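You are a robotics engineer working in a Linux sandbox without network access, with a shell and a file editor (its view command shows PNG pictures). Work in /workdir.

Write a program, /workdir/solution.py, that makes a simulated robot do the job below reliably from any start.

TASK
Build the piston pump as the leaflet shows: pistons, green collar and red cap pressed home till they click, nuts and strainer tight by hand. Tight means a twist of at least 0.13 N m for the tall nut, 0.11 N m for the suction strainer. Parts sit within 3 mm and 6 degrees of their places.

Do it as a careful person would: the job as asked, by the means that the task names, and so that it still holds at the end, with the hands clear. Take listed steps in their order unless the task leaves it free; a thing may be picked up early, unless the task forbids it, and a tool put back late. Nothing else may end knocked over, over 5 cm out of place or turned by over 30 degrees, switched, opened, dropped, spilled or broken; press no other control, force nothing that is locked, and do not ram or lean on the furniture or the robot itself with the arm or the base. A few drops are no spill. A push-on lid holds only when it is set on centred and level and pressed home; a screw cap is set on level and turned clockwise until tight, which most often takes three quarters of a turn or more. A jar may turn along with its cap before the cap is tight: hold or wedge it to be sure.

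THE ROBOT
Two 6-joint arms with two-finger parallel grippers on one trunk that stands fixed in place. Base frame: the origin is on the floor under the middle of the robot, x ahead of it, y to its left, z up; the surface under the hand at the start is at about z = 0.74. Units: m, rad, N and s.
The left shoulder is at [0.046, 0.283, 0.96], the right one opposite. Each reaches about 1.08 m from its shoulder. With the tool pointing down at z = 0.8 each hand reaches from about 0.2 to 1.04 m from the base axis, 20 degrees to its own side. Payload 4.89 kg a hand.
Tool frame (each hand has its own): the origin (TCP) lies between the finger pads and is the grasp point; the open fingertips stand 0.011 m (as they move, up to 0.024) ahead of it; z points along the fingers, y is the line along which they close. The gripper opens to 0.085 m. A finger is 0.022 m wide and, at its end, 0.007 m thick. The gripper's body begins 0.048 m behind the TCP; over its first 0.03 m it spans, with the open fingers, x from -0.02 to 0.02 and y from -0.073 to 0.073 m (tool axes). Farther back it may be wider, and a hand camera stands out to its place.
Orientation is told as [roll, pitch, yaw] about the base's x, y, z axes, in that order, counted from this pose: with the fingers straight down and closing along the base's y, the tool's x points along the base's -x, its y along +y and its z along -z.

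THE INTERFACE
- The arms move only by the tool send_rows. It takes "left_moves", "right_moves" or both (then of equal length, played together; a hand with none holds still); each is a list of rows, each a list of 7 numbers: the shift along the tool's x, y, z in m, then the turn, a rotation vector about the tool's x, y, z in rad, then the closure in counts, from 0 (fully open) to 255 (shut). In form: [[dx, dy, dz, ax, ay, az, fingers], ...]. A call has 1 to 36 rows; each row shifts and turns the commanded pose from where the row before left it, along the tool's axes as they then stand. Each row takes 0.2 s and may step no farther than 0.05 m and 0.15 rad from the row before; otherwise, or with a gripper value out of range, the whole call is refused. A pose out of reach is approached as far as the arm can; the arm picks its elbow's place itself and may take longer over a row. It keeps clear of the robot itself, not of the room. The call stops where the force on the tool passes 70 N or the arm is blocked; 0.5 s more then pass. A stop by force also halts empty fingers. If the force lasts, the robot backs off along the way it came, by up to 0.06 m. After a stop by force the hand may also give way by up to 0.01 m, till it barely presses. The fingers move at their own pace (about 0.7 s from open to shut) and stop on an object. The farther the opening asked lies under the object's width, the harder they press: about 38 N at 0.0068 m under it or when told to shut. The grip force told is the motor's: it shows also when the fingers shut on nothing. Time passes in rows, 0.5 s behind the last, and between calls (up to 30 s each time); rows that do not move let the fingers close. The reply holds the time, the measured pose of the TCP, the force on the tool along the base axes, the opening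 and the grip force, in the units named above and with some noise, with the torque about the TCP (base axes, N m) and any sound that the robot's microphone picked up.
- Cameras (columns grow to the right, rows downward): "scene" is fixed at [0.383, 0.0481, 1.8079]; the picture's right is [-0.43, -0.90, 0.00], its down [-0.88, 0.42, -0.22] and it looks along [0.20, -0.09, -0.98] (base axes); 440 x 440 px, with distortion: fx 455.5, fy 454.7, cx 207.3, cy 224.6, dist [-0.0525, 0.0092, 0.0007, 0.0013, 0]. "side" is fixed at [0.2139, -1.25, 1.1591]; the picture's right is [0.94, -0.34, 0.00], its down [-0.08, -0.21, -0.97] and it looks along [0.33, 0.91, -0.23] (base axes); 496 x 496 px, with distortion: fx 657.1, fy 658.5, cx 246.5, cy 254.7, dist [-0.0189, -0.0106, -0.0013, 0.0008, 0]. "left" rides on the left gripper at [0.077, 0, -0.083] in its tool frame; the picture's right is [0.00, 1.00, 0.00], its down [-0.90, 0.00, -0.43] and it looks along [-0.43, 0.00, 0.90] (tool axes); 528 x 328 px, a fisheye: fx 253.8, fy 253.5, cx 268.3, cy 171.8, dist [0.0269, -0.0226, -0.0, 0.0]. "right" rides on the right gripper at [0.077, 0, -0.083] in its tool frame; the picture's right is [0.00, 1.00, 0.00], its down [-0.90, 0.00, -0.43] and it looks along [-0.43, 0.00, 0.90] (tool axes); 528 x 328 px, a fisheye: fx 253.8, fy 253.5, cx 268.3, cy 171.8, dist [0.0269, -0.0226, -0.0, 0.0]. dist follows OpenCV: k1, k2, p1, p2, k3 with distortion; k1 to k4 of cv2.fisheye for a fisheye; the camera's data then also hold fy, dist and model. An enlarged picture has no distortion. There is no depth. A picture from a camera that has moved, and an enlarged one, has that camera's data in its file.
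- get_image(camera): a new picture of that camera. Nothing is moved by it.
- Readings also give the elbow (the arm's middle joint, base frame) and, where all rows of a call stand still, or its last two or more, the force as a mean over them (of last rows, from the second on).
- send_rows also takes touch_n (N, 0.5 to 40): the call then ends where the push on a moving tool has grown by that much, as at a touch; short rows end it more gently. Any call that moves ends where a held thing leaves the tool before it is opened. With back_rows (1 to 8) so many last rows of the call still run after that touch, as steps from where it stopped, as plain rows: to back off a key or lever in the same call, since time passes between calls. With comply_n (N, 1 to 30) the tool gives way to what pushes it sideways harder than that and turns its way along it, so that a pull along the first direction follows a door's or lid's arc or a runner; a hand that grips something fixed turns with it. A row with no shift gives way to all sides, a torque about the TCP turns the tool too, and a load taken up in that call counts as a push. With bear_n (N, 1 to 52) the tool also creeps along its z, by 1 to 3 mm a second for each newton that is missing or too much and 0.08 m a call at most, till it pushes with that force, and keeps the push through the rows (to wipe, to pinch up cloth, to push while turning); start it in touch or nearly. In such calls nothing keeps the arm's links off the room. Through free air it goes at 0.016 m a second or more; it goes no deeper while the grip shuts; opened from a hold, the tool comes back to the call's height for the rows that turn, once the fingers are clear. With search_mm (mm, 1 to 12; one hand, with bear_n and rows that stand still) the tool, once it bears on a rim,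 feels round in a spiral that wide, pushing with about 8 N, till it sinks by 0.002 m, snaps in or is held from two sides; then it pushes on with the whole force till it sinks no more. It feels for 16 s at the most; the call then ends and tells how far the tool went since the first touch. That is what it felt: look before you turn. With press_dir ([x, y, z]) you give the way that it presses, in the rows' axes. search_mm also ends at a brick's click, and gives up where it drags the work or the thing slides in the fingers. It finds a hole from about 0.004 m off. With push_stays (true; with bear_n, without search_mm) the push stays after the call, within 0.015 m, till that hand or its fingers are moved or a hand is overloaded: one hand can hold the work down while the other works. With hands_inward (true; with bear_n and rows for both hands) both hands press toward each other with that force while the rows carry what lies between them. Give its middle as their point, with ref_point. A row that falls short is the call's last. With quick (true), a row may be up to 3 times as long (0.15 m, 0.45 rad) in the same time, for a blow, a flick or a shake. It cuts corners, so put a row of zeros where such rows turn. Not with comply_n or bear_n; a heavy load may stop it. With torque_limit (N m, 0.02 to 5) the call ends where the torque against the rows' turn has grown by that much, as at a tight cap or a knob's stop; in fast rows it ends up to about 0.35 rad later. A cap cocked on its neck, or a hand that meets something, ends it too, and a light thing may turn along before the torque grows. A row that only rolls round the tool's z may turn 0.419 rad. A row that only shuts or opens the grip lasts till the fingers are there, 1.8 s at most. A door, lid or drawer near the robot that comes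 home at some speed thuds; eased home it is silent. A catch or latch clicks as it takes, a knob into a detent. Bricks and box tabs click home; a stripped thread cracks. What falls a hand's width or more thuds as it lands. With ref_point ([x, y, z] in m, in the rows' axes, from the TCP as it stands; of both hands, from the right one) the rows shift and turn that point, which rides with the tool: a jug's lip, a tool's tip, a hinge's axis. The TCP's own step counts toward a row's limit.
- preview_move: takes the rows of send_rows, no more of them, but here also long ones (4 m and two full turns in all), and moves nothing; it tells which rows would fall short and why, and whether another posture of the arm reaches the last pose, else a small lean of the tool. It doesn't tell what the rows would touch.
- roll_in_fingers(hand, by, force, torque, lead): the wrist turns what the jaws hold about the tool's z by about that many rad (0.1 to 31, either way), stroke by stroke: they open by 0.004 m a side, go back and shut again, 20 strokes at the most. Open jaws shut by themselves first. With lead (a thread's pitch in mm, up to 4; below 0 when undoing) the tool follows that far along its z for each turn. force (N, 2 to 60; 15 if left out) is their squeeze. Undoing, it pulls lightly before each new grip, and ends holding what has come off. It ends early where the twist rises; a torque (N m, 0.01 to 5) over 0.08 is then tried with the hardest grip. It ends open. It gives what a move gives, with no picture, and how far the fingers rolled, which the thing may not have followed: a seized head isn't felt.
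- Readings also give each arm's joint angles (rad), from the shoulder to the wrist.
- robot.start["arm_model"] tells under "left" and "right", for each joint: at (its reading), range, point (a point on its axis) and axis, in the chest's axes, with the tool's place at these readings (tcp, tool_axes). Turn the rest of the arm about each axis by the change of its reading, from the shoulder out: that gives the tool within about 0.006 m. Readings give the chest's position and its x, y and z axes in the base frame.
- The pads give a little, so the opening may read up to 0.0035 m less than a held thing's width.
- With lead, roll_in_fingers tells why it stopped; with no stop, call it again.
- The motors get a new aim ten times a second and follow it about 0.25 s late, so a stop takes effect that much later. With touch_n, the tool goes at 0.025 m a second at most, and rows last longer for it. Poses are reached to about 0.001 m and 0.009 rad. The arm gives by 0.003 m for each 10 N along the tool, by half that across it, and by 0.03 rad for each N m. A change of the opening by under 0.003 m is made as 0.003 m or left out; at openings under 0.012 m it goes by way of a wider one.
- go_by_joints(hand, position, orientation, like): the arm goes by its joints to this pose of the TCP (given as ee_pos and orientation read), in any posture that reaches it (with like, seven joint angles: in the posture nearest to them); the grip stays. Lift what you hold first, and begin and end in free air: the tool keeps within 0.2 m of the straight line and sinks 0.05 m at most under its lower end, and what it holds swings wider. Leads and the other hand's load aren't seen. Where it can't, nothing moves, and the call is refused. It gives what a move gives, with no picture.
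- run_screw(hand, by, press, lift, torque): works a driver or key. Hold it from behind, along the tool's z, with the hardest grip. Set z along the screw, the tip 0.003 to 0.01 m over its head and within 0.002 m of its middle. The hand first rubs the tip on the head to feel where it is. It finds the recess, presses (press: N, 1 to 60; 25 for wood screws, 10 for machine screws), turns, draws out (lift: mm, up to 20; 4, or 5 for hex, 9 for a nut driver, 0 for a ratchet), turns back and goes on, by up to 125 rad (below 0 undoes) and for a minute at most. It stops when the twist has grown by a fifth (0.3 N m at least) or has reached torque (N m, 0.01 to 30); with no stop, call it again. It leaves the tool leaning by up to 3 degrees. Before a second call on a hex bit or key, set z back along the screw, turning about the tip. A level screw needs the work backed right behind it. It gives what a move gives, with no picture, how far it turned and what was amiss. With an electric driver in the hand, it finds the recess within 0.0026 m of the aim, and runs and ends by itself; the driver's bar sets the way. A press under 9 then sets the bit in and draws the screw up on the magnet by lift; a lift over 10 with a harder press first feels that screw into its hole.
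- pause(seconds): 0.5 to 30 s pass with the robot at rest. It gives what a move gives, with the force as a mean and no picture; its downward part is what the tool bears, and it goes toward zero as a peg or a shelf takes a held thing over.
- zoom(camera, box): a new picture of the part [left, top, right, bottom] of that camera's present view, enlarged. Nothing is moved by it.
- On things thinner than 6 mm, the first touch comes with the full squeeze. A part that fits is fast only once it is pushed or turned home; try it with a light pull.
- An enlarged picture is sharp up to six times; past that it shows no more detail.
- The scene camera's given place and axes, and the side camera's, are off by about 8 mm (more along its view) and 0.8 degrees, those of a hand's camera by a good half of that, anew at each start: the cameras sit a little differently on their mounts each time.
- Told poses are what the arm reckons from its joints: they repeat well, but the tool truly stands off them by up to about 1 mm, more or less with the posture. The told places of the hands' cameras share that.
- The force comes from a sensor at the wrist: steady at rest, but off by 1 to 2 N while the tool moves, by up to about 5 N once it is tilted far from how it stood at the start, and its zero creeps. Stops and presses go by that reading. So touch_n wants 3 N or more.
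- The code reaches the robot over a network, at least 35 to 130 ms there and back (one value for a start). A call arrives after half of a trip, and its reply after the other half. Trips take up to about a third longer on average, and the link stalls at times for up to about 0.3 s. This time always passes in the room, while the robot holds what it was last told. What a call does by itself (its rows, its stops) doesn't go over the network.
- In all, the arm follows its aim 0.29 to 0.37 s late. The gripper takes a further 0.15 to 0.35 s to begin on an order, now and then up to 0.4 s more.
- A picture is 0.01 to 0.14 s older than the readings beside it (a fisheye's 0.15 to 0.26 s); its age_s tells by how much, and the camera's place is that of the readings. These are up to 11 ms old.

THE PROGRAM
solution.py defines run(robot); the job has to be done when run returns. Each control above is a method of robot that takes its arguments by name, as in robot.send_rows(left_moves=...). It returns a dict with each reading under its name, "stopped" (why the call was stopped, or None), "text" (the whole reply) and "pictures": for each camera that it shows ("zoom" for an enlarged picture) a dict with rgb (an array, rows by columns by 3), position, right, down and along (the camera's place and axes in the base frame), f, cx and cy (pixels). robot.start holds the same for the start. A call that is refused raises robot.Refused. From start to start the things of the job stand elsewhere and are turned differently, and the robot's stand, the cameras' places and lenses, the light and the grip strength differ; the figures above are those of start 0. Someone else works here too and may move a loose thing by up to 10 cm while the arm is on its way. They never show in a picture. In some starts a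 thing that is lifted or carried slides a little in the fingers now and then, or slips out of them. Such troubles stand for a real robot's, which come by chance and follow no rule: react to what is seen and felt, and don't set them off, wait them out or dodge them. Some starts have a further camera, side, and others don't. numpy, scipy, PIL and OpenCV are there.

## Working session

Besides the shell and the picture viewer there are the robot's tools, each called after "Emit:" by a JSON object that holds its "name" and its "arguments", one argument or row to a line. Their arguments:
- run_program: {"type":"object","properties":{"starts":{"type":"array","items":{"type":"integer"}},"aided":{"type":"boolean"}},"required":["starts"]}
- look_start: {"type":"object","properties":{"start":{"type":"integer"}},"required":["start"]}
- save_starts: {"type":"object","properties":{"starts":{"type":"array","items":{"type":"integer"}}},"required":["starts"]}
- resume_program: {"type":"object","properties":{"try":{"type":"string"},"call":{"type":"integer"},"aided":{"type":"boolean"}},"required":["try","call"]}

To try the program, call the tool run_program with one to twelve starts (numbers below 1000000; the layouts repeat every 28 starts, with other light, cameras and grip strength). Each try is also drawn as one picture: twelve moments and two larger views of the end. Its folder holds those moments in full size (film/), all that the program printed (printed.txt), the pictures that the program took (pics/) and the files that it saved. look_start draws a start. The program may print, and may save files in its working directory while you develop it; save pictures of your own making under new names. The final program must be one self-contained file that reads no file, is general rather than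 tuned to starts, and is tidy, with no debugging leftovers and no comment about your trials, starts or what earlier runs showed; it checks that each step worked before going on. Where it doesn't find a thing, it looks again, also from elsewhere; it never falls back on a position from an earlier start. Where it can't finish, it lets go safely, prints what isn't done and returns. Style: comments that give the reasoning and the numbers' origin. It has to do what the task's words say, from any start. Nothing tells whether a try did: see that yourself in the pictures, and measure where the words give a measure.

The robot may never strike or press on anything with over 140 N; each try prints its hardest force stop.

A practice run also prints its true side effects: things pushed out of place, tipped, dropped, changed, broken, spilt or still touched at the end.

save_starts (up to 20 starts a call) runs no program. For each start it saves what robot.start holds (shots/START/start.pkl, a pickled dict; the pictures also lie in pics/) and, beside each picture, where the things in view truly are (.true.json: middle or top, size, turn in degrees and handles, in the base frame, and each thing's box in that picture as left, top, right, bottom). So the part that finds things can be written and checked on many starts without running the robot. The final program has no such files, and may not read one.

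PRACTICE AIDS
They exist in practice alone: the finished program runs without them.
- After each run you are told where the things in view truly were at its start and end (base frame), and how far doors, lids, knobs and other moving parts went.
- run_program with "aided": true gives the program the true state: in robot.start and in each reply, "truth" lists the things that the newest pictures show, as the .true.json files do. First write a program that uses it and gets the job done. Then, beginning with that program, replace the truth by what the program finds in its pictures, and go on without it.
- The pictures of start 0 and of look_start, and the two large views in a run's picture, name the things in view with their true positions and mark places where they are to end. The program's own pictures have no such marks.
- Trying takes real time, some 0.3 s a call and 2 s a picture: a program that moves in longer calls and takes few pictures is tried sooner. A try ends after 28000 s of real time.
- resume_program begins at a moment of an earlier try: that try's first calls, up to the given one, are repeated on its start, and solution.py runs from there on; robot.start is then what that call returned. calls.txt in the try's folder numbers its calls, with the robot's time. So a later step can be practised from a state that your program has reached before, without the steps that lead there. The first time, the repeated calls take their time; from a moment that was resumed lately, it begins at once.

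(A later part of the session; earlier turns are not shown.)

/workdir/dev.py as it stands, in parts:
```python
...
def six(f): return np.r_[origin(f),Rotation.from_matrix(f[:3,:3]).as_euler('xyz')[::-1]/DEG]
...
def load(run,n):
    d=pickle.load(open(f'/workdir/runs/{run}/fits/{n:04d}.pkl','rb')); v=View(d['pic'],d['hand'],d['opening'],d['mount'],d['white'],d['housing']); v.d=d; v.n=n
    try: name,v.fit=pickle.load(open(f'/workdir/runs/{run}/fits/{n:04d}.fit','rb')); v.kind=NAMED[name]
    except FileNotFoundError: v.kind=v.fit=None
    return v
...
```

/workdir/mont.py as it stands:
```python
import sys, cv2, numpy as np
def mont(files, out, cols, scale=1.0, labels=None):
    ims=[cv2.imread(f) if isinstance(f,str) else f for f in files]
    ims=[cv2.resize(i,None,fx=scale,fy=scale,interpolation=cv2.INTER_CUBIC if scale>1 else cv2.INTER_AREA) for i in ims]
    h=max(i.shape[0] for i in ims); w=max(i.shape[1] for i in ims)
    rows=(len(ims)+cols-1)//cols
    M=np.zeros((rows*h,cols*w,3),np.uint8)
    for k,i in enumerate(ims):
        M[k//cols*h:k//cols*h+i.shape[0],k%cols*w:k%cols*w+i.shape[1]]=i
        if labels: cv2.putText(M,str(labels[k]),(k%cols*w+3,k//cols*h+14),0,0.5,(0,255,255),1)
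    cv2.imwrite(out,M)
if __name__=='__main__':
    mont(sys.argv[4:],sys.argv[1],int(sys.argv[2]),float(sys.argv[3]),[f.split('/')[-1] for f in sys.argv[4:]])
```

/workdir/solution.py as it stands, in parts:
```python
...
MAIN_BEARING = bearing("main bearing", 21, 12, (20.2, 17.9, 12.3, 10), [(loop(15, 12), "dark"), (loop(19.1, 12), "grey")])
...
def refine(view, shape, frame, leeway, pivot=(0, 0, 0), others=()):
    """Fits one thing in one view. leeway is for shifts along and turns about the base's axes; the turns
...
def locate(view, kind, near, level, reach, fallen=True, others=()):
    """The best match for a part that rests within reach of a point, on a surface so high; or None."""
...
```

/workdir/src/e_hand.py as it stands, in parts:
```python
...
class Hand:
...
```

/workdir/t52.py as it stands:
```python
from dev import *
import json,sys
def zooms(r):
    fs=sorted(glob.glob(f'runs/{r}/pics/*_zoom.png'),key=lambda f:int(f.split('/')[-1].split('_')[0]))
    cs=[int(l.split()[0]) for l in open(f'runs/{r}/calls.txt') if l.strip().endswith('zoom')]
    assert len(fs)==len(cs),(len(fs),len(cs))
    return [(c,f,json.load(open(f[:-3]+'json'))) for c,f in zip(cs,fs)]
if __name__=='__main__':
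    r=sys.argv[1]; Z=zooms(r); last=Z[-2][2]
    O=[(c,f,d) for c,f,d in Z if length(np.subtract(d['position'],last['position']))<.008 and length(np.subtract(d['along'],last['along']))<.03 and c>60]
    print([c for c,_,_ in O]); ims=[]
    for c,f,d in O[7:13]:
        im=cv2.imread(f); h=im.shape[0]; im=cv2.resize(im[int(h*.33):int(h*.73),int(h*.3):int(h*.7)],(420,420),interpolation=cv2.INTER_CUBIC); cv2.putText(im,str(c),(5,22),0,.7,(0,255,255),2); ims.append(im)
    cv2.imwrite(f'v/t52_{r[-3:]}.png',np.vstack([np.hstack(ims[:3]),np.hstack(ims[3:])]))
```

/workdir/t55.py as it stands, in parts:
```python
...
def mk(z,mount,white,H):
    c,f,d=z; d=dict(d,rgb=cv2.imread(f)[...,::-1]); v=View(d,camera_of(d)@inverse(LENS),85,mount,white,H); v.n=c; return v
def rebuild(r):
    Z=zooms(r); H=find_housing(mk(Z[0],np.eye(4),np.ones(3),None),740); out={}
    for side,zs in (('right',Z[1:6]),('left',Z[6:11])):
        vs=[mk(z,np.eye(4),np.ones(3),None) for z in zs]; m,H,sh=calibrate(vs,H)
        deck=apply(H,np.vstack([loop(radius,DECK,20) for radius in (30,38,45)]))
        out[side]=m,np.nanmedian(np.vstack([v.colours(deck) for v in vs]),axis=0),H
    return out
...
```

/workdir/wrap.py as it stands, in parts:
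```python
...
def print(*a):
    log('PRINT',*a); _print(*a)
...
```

View /workdir/v/t54.png

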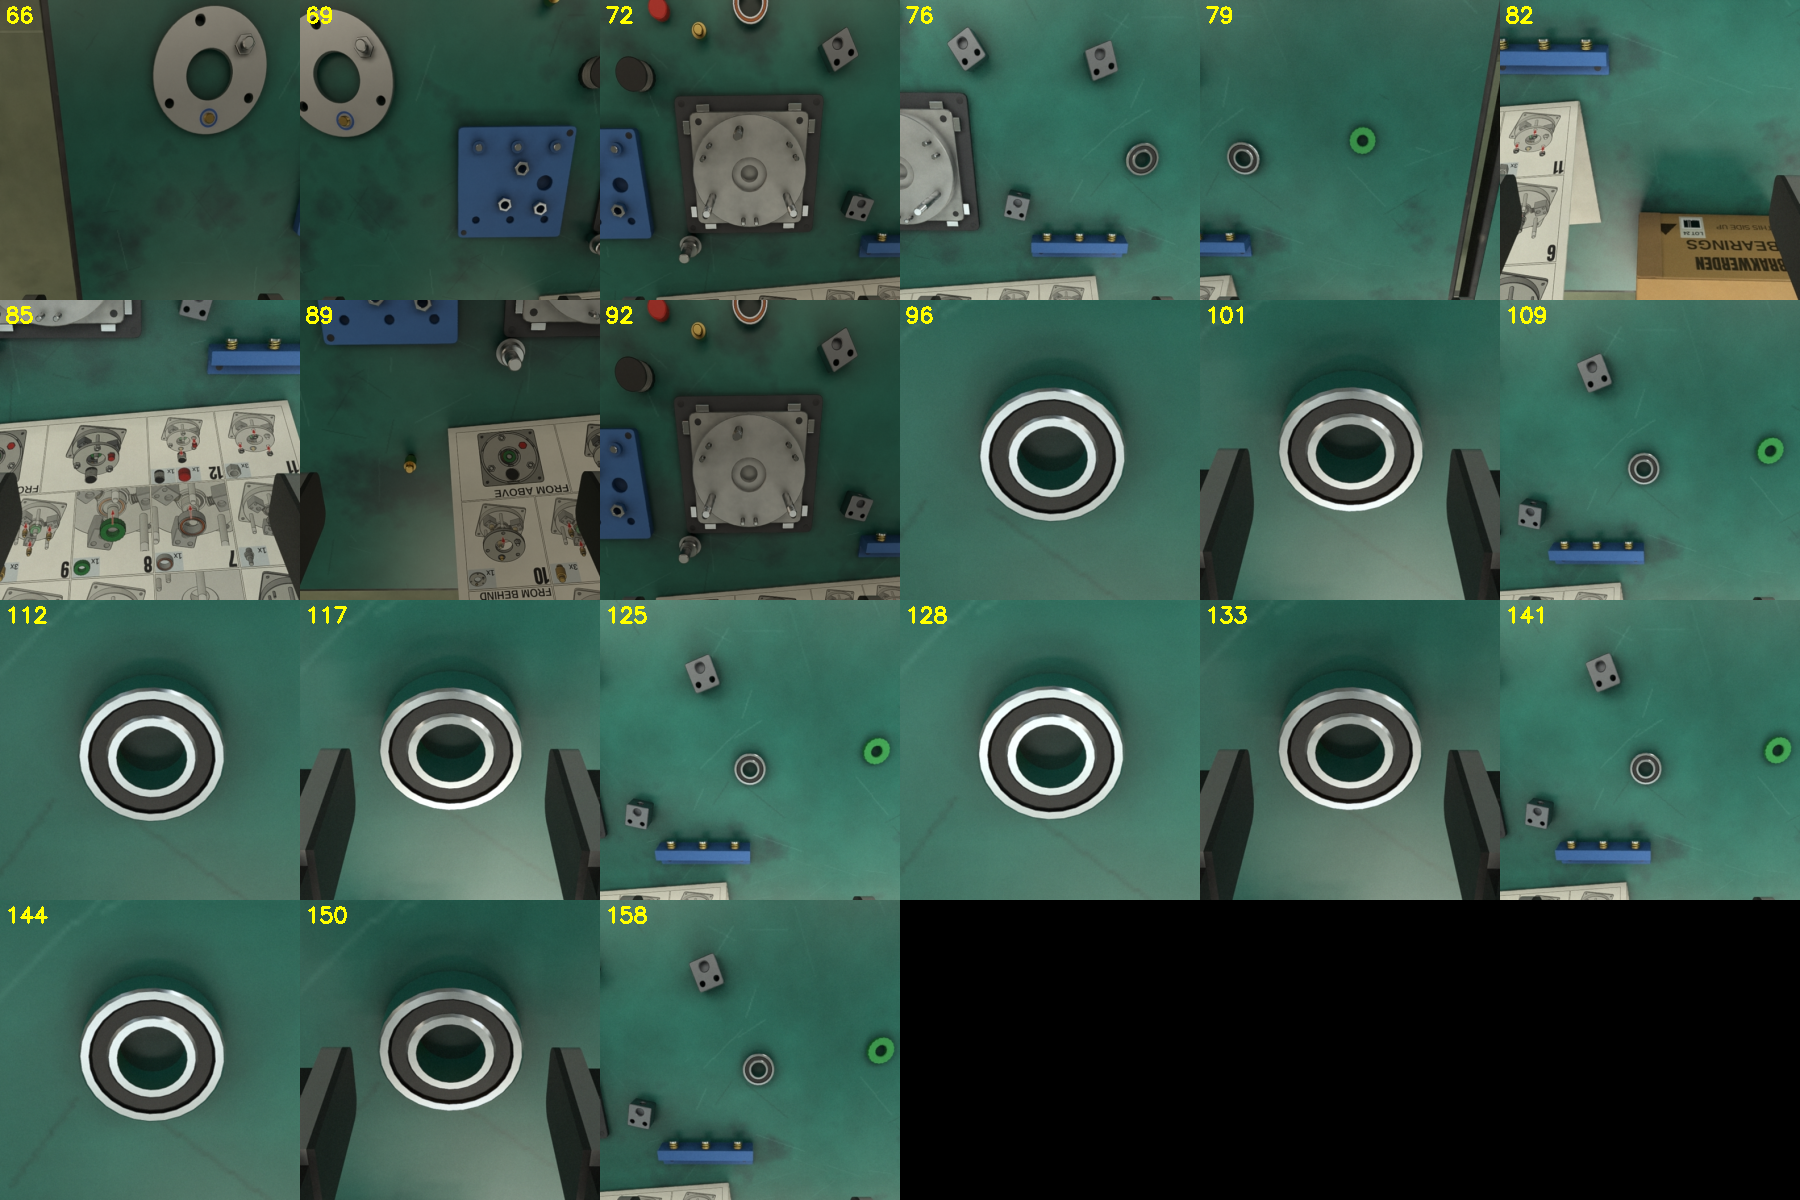

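```bash
cd /workdir && cat > t65.py <<'E'
from t55 import *
r='061_start1057'; Z=zooms(r); print([z[0] for z in Z[:14]]); C=rebuild(r)
for s in C: print(s,six(C[s][0]),six(C[s][2]))
Z={z[0]:z for z in Z}
for c in (96,101,112,117):
    v=mk(Z[c],*C['left']); t=locate(v,MAIN_BEARING,np.array([672,295,746.]),0,12); print(c,t.quality,t.middle,'hand',six(v.hand_pose))
    print('  free z',six(refine(v,MAIN_BEARING.shape,t.frame,[3,3,8,0,0,0])[1]))
E
python3 t65.py; cat > x_q.py <<'E'
def run(robot):
    import numpy as np
    def show(tag,r): print(tag,r['time_s'],r['left_ee_pos'],r['left_grip_width'],r['left_finger_force'],r['left_wrist_force'],r.get('stopped'),r.get('heard'))
    show('start',robot.start)
    for k in range(2): show('wait',robot.send_rows(left_moves=[[0,0,0,0,0,0,255]]*3))
    for k in range(4): show('lift',robot.send_rows(left_moves=[[0,0,-0.004,0,0,0,255]]*2))
    robot.get_image(camera='left')
E
cp x_q.py solution.py; ls runs/061_start1057/film
```

```text
[4, 7, 10, 13, 16, 19, 23, 26, 29, 32, 35, 38, 41, 44]
right [-1.06 -1.47 -4.62  0.32 -0.37  0.42] [685.14 -14.91 739.44   0.05   0.     0.  ]
left [  2.1   -2.51 -19.06   0.02  -0.36   0.03] [684.56 -17.65 740.04  -0.23   0.     0.  ]
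96 0.9801341441083462 [671.75 295.45 746.01] hand [671.61 294.11 833.61  -0.31   0.06  -0.05]
  free z [671.83 295.45 739.84  -0.     0.    -0.  ]
101 0.957988515179208 [671.82 295.08 746.  ] hand [671.9  294.84 780.61  -0.31   0.07  -0.03]
  free z [671.95 295.08 739.8   -0.     0.    -0.  ]
112 0.9788186695981533 [672.07 286.24 746.02] hand [671.97 286.01 833.47  -0.03   0.02  -0.04]
  free z [672.16 286.24 739.83  -0.     0.    -0.  ]
117 0.9608313289094479 [672.1  286.   746.04] hand [672.36 285.75 780.67  -0.04   0.03  -0.07]
  free z [672.12 286.   740.01  -0.    -0.    -0.  ]
00_0s.png
01_27s.png
02_53s.png
03_78s.png
04_96s.png
05_130s.png
06_186s.png
07_235s.png
08_277s.png
09_344s.png
10_406s.png
11_488s.png
```

Emit:
{"name": "resume_program", "arguments": {
  "try": "061_start1057",
  "call": 103
}}

```text
start 1057: the program ran to its end; ended at 247 s after 7 calls; force stops 0; side effects: none; picture: runs/062_start1057/film.png
truly, at the start (base frame, m): main bearing middle [0.672, 0.297, 0.746], turned 11.0 degrees; camshaft middle [0.788, -0.1, 0.772], turned 81.0 degrees; cam bearing middle [0.506, -0.013, 0.747], turned -164.0 degrees; pump element middle [0.734, 0.133, 0.753], turned 167.0 degrees; transfer tube middle [0.937, -0.217, 0.755], turned 42.0 degrees; pump element middle [0.551, 0.085, 0.753], turned -147.0 degrees; transfer tube middle [0.501, -0.205, 0.755], turned 109.0 degrees; pump element middle [0.561, 0.234, 0.753], turned -159.0 degrees; transfer tube middle [0.531, -0.068, 0.755], turned -54.0 degrees; collector ring middle [0.574, -0.446, 0.755], turned -87.0 degrees; sprung piston middle [0.785, 0.266, 0.758], turned -90.0 degrees; tall nut middle [0.733, -0.193, 0.762], turned -107.0 degrees; sprung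 piston middle [0.785, 0.22, 0.758], turned -90.0 degrees; tall nut middle [0.727, -0.241, 0.762], turned -105.0 degrees; sprung piston middle [0.785, 0.174, 0.758], turned -90.0 degrees; tall nut middle [0.679, -0.223, 0.762], turned -98.0 degrees
truly, at the end (base frame, m): main bearing middle [0.672, 0.288, 0.746], turned 11.0 degrees; camshaft middle [0.788, -0.1, 0.772], turned 81.0 degrees; cam bearing middle [0.506, -0.013, 0.747], turned -164.0 degrees; pump element middle [0.734, 0.133, 0.753], turned 167.0 degrees; transfer tube middle [0.937, -0.217, 0.755], turned 42.0 degrees; pump element middle [0.551, 0.085, 0.753], turned -147.0 degrees; transfer tube middle [0.501, -0.205, 0.755], turned 109.0 degrees; pump element middle [0.561, 0.234, 0.753], turned -159.0 degrees; transfer tube middle [0.531, -0.068, 0.755], turned -54.0 degrees; collector ring middle [0.574, -0.446, 0.755], turned -87.0 degrees; sprung piston middle [0.785, 0.266, 0.758], turned -90.0 degrees; tall nut middle [0.733, -0.193, 0.762], turned -107.0 degrees; sprung piston middle [0.785, 0.22, 0.758], turned -90.0 degrees; tall nut middle [0.727, -0.241, 0.762], turned -105.0 degrees; sprung piston middle [0.785, 0.174, 0.758], turned -90.0 degrees; tall nut middle [0.679, -0.223, 0.762], turned -98.0 degrees
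start 239.3 [0.669, 0.2964, 0.7763] 0.0 20.0 [0.8, 0.3, 1.7] None None
wait 240.7 [0.669, 0.2964, 0.7763] 0.0 20.6 [1.0, 0.1, 1.8] None None
wait 242.0 [0.669, 0.2964, 0.7763] 0.0 20.0 [0.9, 0.2, 1.8] None None
lift 243.2 [0.6687, 0.2964, 0.7832] 0.0 20.1 [0.5, 1.0, 0.0] None None
lift 244.3 [0.6683, 0.2963, 0.7919] 0.0 19.9 [1.0, -0.4, -0.9] None None
lift 245.5 [0.6684, 0.2962, 0.799] 0.0 20.2 [0.6, -0.1, -1.2] None None
lift 246.6 [0.6688, 0.2964, 0.8076] 0.0 20.8 [0.6, 0.1, -1.1] None None
```

Emit:
{"name": "save_starts", "arguments": {
  "starts": [1057,854]
}}

```text
shots/1057: start.pkl, pics/000_scene.true.json, pics/000_right.true.json, pics/000_left.true.json, pics/000_side.true.json
shots/854: start.pkl, pics/000_scene.true.json, pics/000_right.true.json, pics/000_left.true.json, pics/000_side.true.json
```

```bash
cd /workdir && cat > t66.py <<'E'
from dev import *
for s in [1057,854,*range(28)]:
    class R:
        Refused=Exception
        start=pickle.load(open(f'/workdir/shots/{s}/start.pkl','rb'))
    H=[Hand(R(),side) for side in ('left','right')]
    print(s,*[(h.offset,six(h.lens)[3:]) for h in H],R.start['left_ee_pos'] if s>100 else '')
E
python3 t66.py | sed 's/array//g'; grep -h "^cal " runs/*/log.txt | cut -c1-70 | sort -u | awk '{gsub(/[\[\]]/," "); print $5}' | sort -n | tr '\n' ' '; cat shots/1057/pics/*left.json
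```

```text
1057 (([ 2.97, -1.15, -8.35]), ([ 90.02,  -0.03, 154.53])) (([0.4, 1.4, 0. ]), ([ 90.  ,  -0.05, 154.46])) [0.5314, 0.3609, 1.024]
854 (([-1.13,  0.92, -1.55]), ([ 89.9 ,   0.07, 154.62])) (([ 1.38, -0.4 ,  0.28]), ([ 89.98,  -0.01, 154.63])) [0.5229, 0.204, 1.0549]
0 (([ 1.07,  0.65, -1.05]), ([ 90.09,   0.02, 154.51])) (([-0.6, -0.5,  0.3]), ([ 90.07,  -0.02, 154.48])) 
1 (([ 1. , -0.5, -1.1]), ([ 89.94,  -0.01, 154.56])) (([-0.9 , -0.03,  0.4 ]), ([ 89.94,   0.03, 154.56])) 
2 (([ 1.8,  0.4, -1.6]), ([ 90.07,  -0.02, 154.48])) (([-1.5, -0.3,  0.4]), ([ 90.04,  -0.01, 154.48])) 
3 (([-0.6, -0.8, -1.2]), ([ 89.85,  -0.05, 154.6 ])) (([1.  , 0.78, 0.4 ]), ([ 89.79,  -0.09, 154.62])) 
4 (([ 1.1 ,  1.35, -2.  ]), ([ 89.85,   0.  , 154.48])) (([-0.7, -1.4,  0. ]), ([ 89.92,  -0.03, 154.53])) 
5 (([ 1.47,  0.47, -1.45]), ([ 90.09,  -0.02, 154.52])) (([-1. , -0.8,  0. ]), ([ 90.04,  -0.01, 154.48])) 
6 (([-0.9,  0.8, -1.2]), ([ 90.05,   0.02, 154.49])) (([ 1.27, -0.39, -0.15]), ([ 90.06,   0.03, 154.55])) 
7 (([-1.1 , -0.92, -1.7 ]), ([ 90.  ,  -0.03, 154.44])) (([ 1.57,  0.8 , -0.05]), ([ 89.93,  -0.  , 154.51])) 
8 (([-1.33,  0.  , -1.45]), ([ 89.95,  -0.01, 154.67])) (([1.67, 0.28, 0.35]), ([ 89.98,  -0.01, 154.63])) 
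9 (([ 0.9 , -0.89, -4.8 ]), ([ 90.04,   0.02, 154.54])) (([ 0.73,  0.73, -0.05]), ([ 89.99,  -0.07, 154.48])) 
10 (([-1. , -0.9, -1.6]), ([ 90.  ,   0.06, 154.46])) (([1.  , 0.79, 0.3 ]), ([ 89.98,   0.06, 154.45])) 
11 (([ 1.7, -0.7, -1.7]), ([ 89.94,  -0.01, 154.58])) (([-0.9,  0.6,  0. ]), ([ 89.9 ,  -0.01, 154.58])) 
12 (([ 2. ,  0.2, -1.9]), ([ 89.99,   0.03, 154.62])) (([-1.2 , -0.35, -0.1 ]), ([ 90.07,   0.02, 154.63])) 
13 (([-1. , -0.5, -1.2]), ([ 89.98,  -0.06, 154.54])) (([ 0.8 ,  0.88, -0.3 ]), ([ 89.99,  -0.06, 154.47])) 
14 (([-0.6,  1.6, -1.8]), ([ 90.03,   0.07, 154.35])) (([ 1.17, -1.03,  0.05]), ([ 90.01,   0.06, 154.47])) 
15 (([ 1.2, -1.1, -1.7]), ([ 90.03,  -0.04, 154.47])) (([-0.9,  0.8,  0. ]), ([ 90.01,  -0.03, 154.47])) 
16 (([ 1.4, -0.3, -1. ]), ([ 90.  ,   0.01, 154.51])) (([-1.  , -0.05,  0.2 ]), ([ 90.08,   0.02, 154.51])) 
17 (([ 1.87, -0.2 , -1.85]), ([ 89.94,   0.06, 154.58])) (([-1.27, -0.02, -0.15]), ([ 89.98,  -0.07, 154.54])) 
18 (([ 1.5, -0.4, -1.3]), ([ 89.95,   0.04, 154.44])) (([-1.2, -0.1, -0.1]), ([ 89.93,  -0.01, 154.42])) 
19 (([ 0.7, -1.8, -1.6]), ([ 90.04,   0.03, 154.56])) (([-0.4,  1.4,  0. ]), ([ 90.02,  -0.  , 154.52])) 
20 (([-0.63, -0.4 , -1.05]), ([ 90.04,  -0.01, 154.62])) (([1.1 , 0.57, 0.2 ]), ([ 90.03,   0.02, 154.59])) 
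21 (([-0.1, -1.5, -1.5]), ([ 89.99,  -0.01, 154.53])) (([0.1, 1.3, 0.5]), ([ 89.94,  -0.02, 154.55])) 
22 (([-0.5, -1.4, -1.8]), ([ 89.94,   0.01, 154.5 ])) (([0.2, 1.5, 0. ]), ([ 89.93,  -0.  , 154.5 ])) 
23 (([-0.6,  0.9, -1.2]), ([ 90.03,   0.05, 154.53])) (([ 0.57, -0.63,  0.05]), ([ 90.02,  -0.04, 154.58])) 
24 (([ 1.6 , -0.25, -1.5 ]), ([ 90.06,  -0.03, 154.51])) (([-1.1,  0.1,  0. ]), ([ 89.98,  -0.06, 154.5 ])) 
25 (([ 0.33,  1.18, -1.35]), ([ 90.02,   0.  , 154.51])) (([-0.4, -1.2,  0.1]), ([ 90.05,   0.01, 154.59])) 
26 (([-0.6,  1.4, -1.4]), ([ 89.88,  -0.01, 154.51])) (([ 0.93, -0.45, -0.05]), ([ 89.93,   0.03, 154.5 ])) 
27 (([-1.53,  0.  , -1.95]), ([ 90.08,   0.13, 154.46])) (([1.6, 0. , 0.2]), ([ 90.09,   0.13, 154.39])) 
-13.68 -12.71 -12.53 -11.67 -9.87 -9.36 -8.88 -8.87 -7.79 -7.48 -7.45 -6.63 -6.59 -6.56 -5.77 -4.75 -4.7 -4.69 -4.67 -4.21 -3.58 -3.28 -3.2 -3.11 -3.02 -3. -2.91 -2.33 -2.2 -1.92 -1.73 -1.52 -1.35 -1.31 -1.16 -0.97 -0.83 -0.58 -0.22 -0.06 -0.06 0.52 0.69 0.8 0.82 0.85 0.88 1.13 1.15 1.23 1.37 1.67 1.87 2.02 2.13 2.26 2.73 3. 3. 3.31 3.33 3.85 5.02 5.14 5.31 5.43 5.43 5.48 5.76 6.32 6.42 6.7 7.42 7.59 7.6 7.81 7.87 8.18 9.32 10.26 10.66 10.88 10.89 12.83 {"position": [0.4572, 0.3599, 1.0985], "right": [0.0016, 1.0, 0.0006], "down": [0.902, -0.0016, 0.4319], "along": [0.4319, -0.0002, -0.902], "f": 253.8, "cx": 268.3, "cy": 171.8, "fy": 253.5, "dist": [0.0269, -0.0226, -0.0, 0.0], "model": "fisheye", "age_s": 0.216}
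```

```bash
cd /workdir && cp bak/final_3.py solution.py && cat src/e_hand.py && cat t66.py && ls src && nproc && uptime
```

```text
# ------------------------------------------------------------------------------------ the hands
# A hand's axes: origin at the TCP, z up the fingers, y along their closing, the camera behind (at -x).

class Trouble(Exception):
    """A step did not work; it may on another attempt."""


class Hopeless(Exception):
    """Another attempt would only repeat this one."""


class Hand:
    FLIP = np.array([-1, 1, -1])                 # from the hand's axes to the tool's
    CAMERA = (-77, 0, 83)
    # The arm, from robot.start["arm_model"]: upper arm and forearm together, then the wrist's offsets.
    ARM, ASIDE, OUTWARD, WRIST = 817., 134., 100., 242.
    WOUND = 160 * DEG                            # the last joint has 175 degrees each way

    def __init__(self, robot, side):
        self.robot, self.side, self.sign = robot, side, 1 if side == "left" else -1
        self.offset, self.sounds = np.zeros(3), ""
        # The told places of TCP and camera disagree by a fixed shift of about 1 mm. Everything is found
        # with the camera, so the TCP's readings are brought into line with it.
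        picture = self.read(robot.start)["pictures"][side]
        self.offset = origin(camera_of(picture)) - apply(self.pose, self.CAMERA)
        self.read(robot.start)
        self.aim, self.closure = self.pose, 0    # what the robot was last told; its rows count from there
        self.arrivals = 0                        # how many free moves have confirmed that aim
        self.clear = None                        # where the last free move ended, if it did: a place to back out to
        self.balked = []                         # the goals of the free moves that did not get there
        self.load = None                         # the Grip, while it holds a part
        chest = np.array(robot.start["chest position"])
        self.base = (chest + robot.start["arm_model"][side]["point"][0]) * 1000
        self.lens = inverse(self.pose) @ camera_of(picture)
        self.fisheye = picture["f"], np.array([picture["cx"], picture["cy"]]), np.array(picture["rgb"].shape[1::-1])
        # The calibration: the camera's true place, the colour of grey, the housing as this arm reckons.
        self.mount_error, self.white, self.housing = np.eye(4), np.ones(3), None

    def read(self, reply):
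        roll, pitch, yaw = reply[self.side + "_orientation"]
        self.pose = pose(np.array(reply[self.side + "_ee_pos"]) * 1000 + self.offset, yaw, pitch, roll)
        self.opening = reply[self.side + "_grip_width"] * 1000
        self.force = length(reply[self.side + "_wrist_force"])
        self.torque = reply[self.side + "_wrist_torque"][2]       # against a clockwise turn
        self.sounds += reply.get("heard") or ""
        return reply

    # ---- what the arm can do

    def posture(self, frame):
        """The reach that the arm has to spare at this pose, and the angle of its last joint."""
        wrist = apply(frame, UP * self.WRIST) - self.base
        aside = np.arcsin(min(self.ASIDE / length(wrist[:2]), 1))
        ahead = polar(1, np.arctan2(wrist[1], wrist[0]) + self.sign * aside)
        outward = np.cross(np.cross(UP, ahead), frame[:3, 2])
        end = wrist - self.OUTWARD * outward / length(outward)
        return self.ARM - np.hypot(end @ ahead, end[2]), np.arctan2(-outward @ frame[:3, 1], outward @ frame[:3, 0])

    def spare_reach(self, frame):
        return self.posture(frame)[0]

    def twist(self, frame):
        return self.posture(frame)[1]

    def cramped(self, frame):
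        """Whether the wrist would meet the arm's own shoulder, which it does within 155 mm, or the other arm."""
        wrist = apply(frame, UP * self.WRIST)
        near = min(self.ARM - self.spare_reach(frame), length((wrist - self.base)[:2]) - 20)
        return near < 165 or (wrist[0] < 330 and self.sign * wrist[1] < -170)

    def has_balked(self, frame):
        """Whether the arm has failed to get to a pose much like this one."""
        return any(length(origin(frame) - origin(goal)) < 40 and np.abs(frame - goal)[:3, :3].max() < 0.3 for goal in self.balked)

    def within_reach(self, frame, spare=15):
        """The pose, drawn towards the arm's base or away from the trunk as far as need be."""
        inward = (self.base - origin(frame)) * [1, 1, 0]
        for _ in range(200):
            if self.spare_reach(frame) < spare:
                frame = shifted(frame, inward * 5 / length(inward))
            elif self.cramped(frame):
                frame = shifted(frame, (5, 0, 0))
            else:
                break
        return frame

    # ---- rows

    def row(self, move=np.eye(4)):
        turn = Rotation.from_matrix(move[:3, :3]).as_rotvec()
        return [*map(float, np.r_[self.FLIP * origin(move) / 1000, self.FLIP * turn]), self.closure]

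    def path(self, first, last, step, eased=False):
        """The poses from the first to the last, a row apart, turning the way round that the wrist allows."""
        start, end = (np.r_[origin(frame), Rotation.from_matrix(frame[:3, :3]).as_euler("xyz")[::-1]]
                      for frame in (first, last))
        change = end - start
        change[3] += 2 * np.pi * round((self.twist(last) - self.twist(first) - change[3]) / (2 * np.pi))
        count = max(length(change[:3]) / step, np.abs(change[3:]).sum() / 0.145, 0.5)
        shares = np.linspace(0, 1, int(np.ceil(count * (1.5 if eased else 1))) + 1)
        if eased:                                # starts and ends gently, at 1.5 times the mean speed midway
            shares = shares ** 2 * (3 - 2 * shares)
        return [pose(now[:3], *now[3:]) for now in start + shares[:, None] * change]

    def detour(self, first, last):
        """Poses to go by if the direct way would leave the arm's reach, as a leaning hand's may while it turns."""
        frames = self.path(first, last, 45)[1:-1]
        return [self.within_reach(frame) for frame in frames] if any(self.spare_reach(frame) < 0 for frame in frames) else []

    def rows_to(self, goal, step, eased=False):
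        frames, self.aim = self.path(self.aim, goal, step, eased), goal
        return [self.row(inverse(a) @ b) for a, b in zip(frames, frames[1:])]

    def spin_rows(self, angle, pace=0.41):
        """Rows that only roll round the fingers, by at most pace each."""
        count = int(np.ceil(abs(angle) / pace))
        self.aim = self.aim @ pose(yaw=angle)
        return [self.row(pose(yaw=angle / max(count, 1)))] * count

    def finger_rows(self, opening):
        closure = int(np.clip(round((85 - opening) / 0.3333), 0, 255))       # 255 counts span the 85 mm
        changed, self.closure = closure != self.closure, closure
        return [self.row()] * changed

    def send(self, rows, **options):
        """Plays the rows; returns why they were stopped, or None."""
        for first in range(0, len(rows), 36):
            reply = self.read(self.robot.send_rows(**{self.side + "_moves": rows[first:first + 36]}, **options))
            if reply["stopped"]:
                self.aim, self.arrivals = self.pose, 0
            # The pads give by up to 3.5 mm; a nut may be caught across its corners.
            if self.load and ("left the tool" in (reply["stopped"] or "") or not -4.5 < self.opening - self.load.width < 3.2):
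                self.aim, self.arrivals = self.pose, 0
                raise Trouble(f"the {self.load.kind.name} is not in the fingers as it should be")
            if reply["stopped"]:
                return reply["stopped"]
        return None

    # ---- moves

    def move(self, *goals):
        """Through free air."""
        self.clear = None
        stopped = self.send([row for goal in goals for row in self.rows_to(goal, 45, eased=True)])
        if "left the tool" in (stopped or ""):   # said also of empty fingers that had touched a part from both sides
            return self.move(*goals)
        miss = inverse(self.aim) @ self.pose
        if stopped or length(origin(miss)) > 10:
            self.aim, self.arrivals = self.pose, 0
            self.balked.append(goals[-1])
            raise Trouble(f"the {self.side} arm did not get where it was sent: {stopped or 'out of reach'}")
        # After a contact the robot's aim is not known exactly. The arm arrives within 1 mm of it, by
        # chance on either side, so the mean of the arrivals since then tells it.
        self.arrivals = min(self.arrivals + 1, 5)
        self.aim = self.aim @ nudge(np.r_[origin(miss), Rotation.from_matrix(miss[:3, :3]).as_rotvec()] / self.arrivals)
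        self.clear = goals[-1]

    def settle(self, goal):
        """Moves there, and asks once more if it stays off by more than the joints' steps or a touch explain."""
        for _ in range(3):
            self.move(goal)
            if length(origin(self.pose) - origin(goal)) < 0.9 or self.force > 7:
                return
            self.arrivals = min(self.arrivals, 1)

    def feel(self, goal, touch=5., step=1.5):
        """Goes slowly till the goal or a touch; returns how far it stayed short."""
        way = origin(goal) - origin(self.aim)
        self.send(self.rows_to(goal, step), touch_n=touch)
        return float((origin(goal) - origin(self.pose)) @ way / max(length(way), 1e-6))

    def grope(self, way):
        """Feels round in a spiral for the hole beside which the held part has come down."""
        along = self.FLIP * (self.aim[:3, :3].T @ way)
        self.send([self.row()] * 8, bear_n=9, search_mm=3.5, press_dir=[float(v) for v in along])
        self.aim, self.arrivals = self.pose, 0

    def turn(self, angle, pace, **options):
        """Turns clockwise round the fingers; returns how far it got."""
        before = self.twist(self.pose)
        self.send(self.spin_rows(-angle, pace), **options)
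        return before - self.twist(self.pose)

    def unscrew(self):
        """Ends holding what has come off."""
        self.read(self.robot.roll_in_fingers(hand=self.side, by=-31, lead=-1.5, force=30))
        self.aim, self.arrivals, self.closure = self.pose, 0, 255

    def open_to(self, opening):
        self.send(self.finger_rows(opening))

    def let_go(self):
        """Opens just enough to free the load, and draws the fingers back along themselves."""
        grip, self.load = self.load, None
        self.open_to(grip.width + 7)
        self.move(self.aim @ pose(UP * grip.rise()))

    # ---- the camera

    def view(self, box):
        self.read(self.robot.pause(seconds=0.5))                  # a picture is up to 0.26 s old
        picture = self.robot.zoom(camera=self.side, box=[int(round(v)) for v in box])["pictures"]["zoom"]
        return View(picture, self.pose, self.opening, self.mount_error, self.white, self.housing)

    def look(self, point, size):
        """An enlarged picture that spans size mm about the point."""
        f, centre, pixels = self.fisheye
        x, y, z = apply(inverse(self.pose @ self.lens @ self.mount_error), point)
        middle = centre + f * np.arctan2(np.hypot(x, y), z) * np.array([x, y]) / max(np.hypot(x, y), 1e-6)
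        half = np.clip(f * np.arctan(size / 2 / length([x, y, z])), 44, 150)       # 44: six times enlarged
        middle = np.clip(middle, half, pixels - half)
        return self.view([*(middle - half), *(middle + half)])

    def facing(self, point, distance, yaw, slant=25.5 * DEG):
        """The pose in which the camera looks at the point, so much off the vertical."""
        frame = pose(yaw=yaw, pitch=25.5 * DEG - slant)
        return self.within_reach(shifted(frame, point - apply(frame @ self.lens, UP * distance)))
from dev import *
for s in [1057,854,*range(28)]:
    class R:
        Refused=Exception
        start=pickle.load(open(f'/workdir/shots/{s}/start.pkl','rb'))
    H=[Hand(R(),side) for side in ('left','right')]
    print(s,*[(h.offset,six(h.lens)[3:]) for h in H],R.start['left_ee_pos'] if s>100 else '')
a_geometry.py
b_parts.py
c_vision.py
d_finding.py
e_hand.py
f_plan.py
g_cell.py
h_fetch.py
i_job.py
2
 01:32:44 up 22:16,  0 users,  load average: 0.06, 0.05, 0.53
```

```bash
cd /workdir && grep -n "\.offset\|\.lens\|\.fisheye\|Hand(" src/*.py && tail -60 src/$(ls src | grep '^[a-z]_' | tail -1)
```

```text
src/e_hand.py:22:        self.offset, self.sounds = np.zeros(3), ""
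src/e_hand.py:26:        self.offset = origin(camera_of(picture)) - apply(self.pose, self.CAMERA)
src/e_hand.py:35:        self.lens = inverse(self.pose) @ camera_of(picture)
src/e_hand.py:36:        self.fisheye = picture["f"], np.array([picture["cx"], picture["cy"]]), np.array(picture["rgb"].shape[1::-1])
src/e_hand.py:42:        self.pose = pose(np.array(reply[self.side + "_ee_pos"]) * 1000 + self.offset, yaw, pitch, roll)
src/e_hand.py:208:        f, centre, pixels = self.fisheye
src/e_hand.py:209:        x, y, z = apply(inverse(self.pose @ self.lens @ self.mount_error), point)
src/e_hand.py:218:        return self.within_reach(shifted(frame, point - apply(frame @ self.lens, UP * distance)))
src/g_cell.py:16:        self.hands = [Hand(robot, "left"), Hand(robot, "right")]
                self.travel(hand, shifted(self.tamping(hand, step), UP * (proud + 30)))
                self.seat(hand, step, proud)
                return True
        self.search(step.kind, where)
        return False

    def persist(self, action, mend):
        for attempt in range(10):
            try:
                return attempt and mend() or action()
            except self.mishaps as trouble:
                print(f"Attempt {attempt + 1}: {trouble}.")
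                last = trouble
        raise Hopeless(str(last))

    def review(self):
        """Notes where the pump now stands and what it looks like."""
        self.oversee(self.active)
        self.album[0, 0] = self.overlook((0, 0), self.active)

    def steps_left(self):
        return [step for step in self.steps if step not in self.fitted]

    def build(self):
        self.persist(self.calibrate, self.clear_hand)
        self.persist(self.take_stock, self.clear_hand)
        for step in self.steps_left():
            self.persist(lambda: self.fit(step), lambda: self.recover(step))
            self.fitted.append(step)
            self.persist(self.review, self.clear_hand)

    def set_down(self):
        """What could not be taken to the free mat is lowered till it touches, and left there."""
        hand = self.active
        if hand.load:
            hand.feel(shifted(hand.aim, -UP * 300), step=3)
            hand.let_go()

    def withdraw(self):
        for hand in sorted(self.hands, key=lambda hand: hand is not self.active):
            self.rest(hand)


class Thread:
    """A part on its thread: the hand and grip that turn it, the yaw of its flats, how high over its place
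    the hand held it when it caught, and how far it has been turned since."""

    def __init__(self, hand, grip, yaw, height, turned):
        self.hand, self.grip, self.yaw, self.height, self.turned = hand, grip, yaw, height, turned


def run(robot):
    job = Job(robot)
    for part in (job.build, job.clear_hand, job.set_down, job.withdraw):
        try:
            part()
        except (Hopeless, *job.mishaps) as trouble:
            print(f"Given up: {trouble}.")
    left = [step.kind.name for step in job.steps_left()]
    print("Not done: " + ", ".join(left) + "." if left else "The pump is built.")
```

```bash
cd /workdir && ls runs/061_start1057 runs/061_start1057/pics | head -30; head -12 runs/061_start1057/calls.txt; tail -8 runs/061_start854/calls.txt; cat runs/061_start854/printed.txt | tail; ls -lt --time-style=full-iso runs/061_start854/pics | head -5; ls -lt --time-style=full-iso runs/061_start854/pics | tail -3; cat x_q.py 2>/dev/null | head -40; python3 - <<'E'
import pickle,numpy as np
for s in (1057,9,0):
    S=pickle.load(open(f'shots/{s}/start.pkl','rb'))
    print(s,S['left_ee_pos'],S['left_orientation'],S['left_joint angles'],S['pictures']['left']['position'],S['pictures']['left'].get('age_s'),S['left_wrist_force'], S['arm_model']['left']['tcp'],S['chest position'])
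E
```

```text
runs/061_start1057:
calls.txt
film
film.png
pics
printed.txt
solution.py

runs/061_start1057/pics:
000_left.json
000_left.png
000_right.json
000_right.png
000_scene.json
000_scene.png
000_side.json
000_side.png
004_zoom.json
004_zoom.png
008_zoom.json
008_zoom.png
011_zoom.json
011_zoom.png
015_zoom.json
015_zoom.png
019_zoom.json
019_zoom.png
023_zoom.json
023_zoom.png
029_zoom.json
1 2.4 s send_rows
2 3.5 s send_rows
3 4.6 s pause
4 4.6 s zoom
5 8.5 s send_rows
6 9.6 s pause
7 9.7 s zoom
8 11.4 s send_rows
9 12.5 s pause
10 12.5 s zoom
11 17.1 s send_rows
12 18.1 s pause
104 191.8 s send_rows
105 194.9 s send_rows
106 196.0 s pause
107 196.0 s zoom
108 197.0 s send_rows
109 200.5 s send_rows
110 202.2 s send_rows
111 203.0 s send_rows
total 12300
-rw-r--r-- 1 agent agent    267 1970-01-01 00:00:00.000000000 +0000 000_left.json
-rw-r--r-- 1 agent agent 265497 1970-01-01 00:00:00.000000000 +0000 000_left.png
-rw-r--r-- 1 agent agent    263 1970-01-01 00:00:00.000000000 +0000 000_right.json
-rw-r--r-- 1 agent agent 275289 1970-01-01 00:00:00.000000000 +0000 000_right.png
-rw-r--r-- 1 agent agent 361750 1970-01-01 00:00:00.000000000 +0000 126_zoom.png
-rw-r--r-- 1 agent agent    195 1970-01-01 00:00:00.000000000 +0000 131_zoom.json
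-rw-r--r-- 1 agent agent 368487 1970-01-01 00:00:00.000000000 +0000 131_zoom.png
def run(robot):
    import numpy as np
    def show(tag,r): print(tag,r['time_s'],r['left_ee_pos'],r['left_grip_width'],r['left_finger_force'],r['left_wrist_force'],r.get('stopped'),r.get('heard'))
    show('start',robot.start)
    for k in range(2): show('wait',robot.send_rows(left_moves=[[0,0,0,0,0,0,255]]*3))
    for k in range(4): show('lift',robot.send_rows(left_moves=[[0,0,-0.004,0,0,0,255]]*2))
    robot.get_image(camera='left')
1057 [0.5314, 0.3609, 1.024] [0.0, -0.002, -0.002] [-0.162, -0.044, 0.0, 1.922, 1.88, 1.571, -0.164] [0.4572 0.3599 1.0985] 0.216 [0.0, 0.0, 0.0] [0.5312, 0.3612, 0.0639] [0.0001, -0.0001, 0.96]
9 [0.5312, 0.179, 1.0967] [0.002, 0.0, -0.002] [0.218, 0.054, 0.0, 1.634, 1.686, 1.573, 0.216] [0.4551 0.1781 1.1749] 0.239 [0.0, 0.0, 0.0] [0.5311, 0.1791, 0.1366] [-0.0001, 0.0001, 0.9601]
0 [0.5486, 0.235, 1.0267] [0.0, -0.002, -0.002] [0.103, 0.07, 0.0, 1.799, 1.871, 1.571, 0.101] [0.4725 0.2358 1.1085] 0.231 [0.0, 0.0, 0.0] [0.5484, 0.2352, 0.0668] [0.0, 0.0001, 0.96]
```

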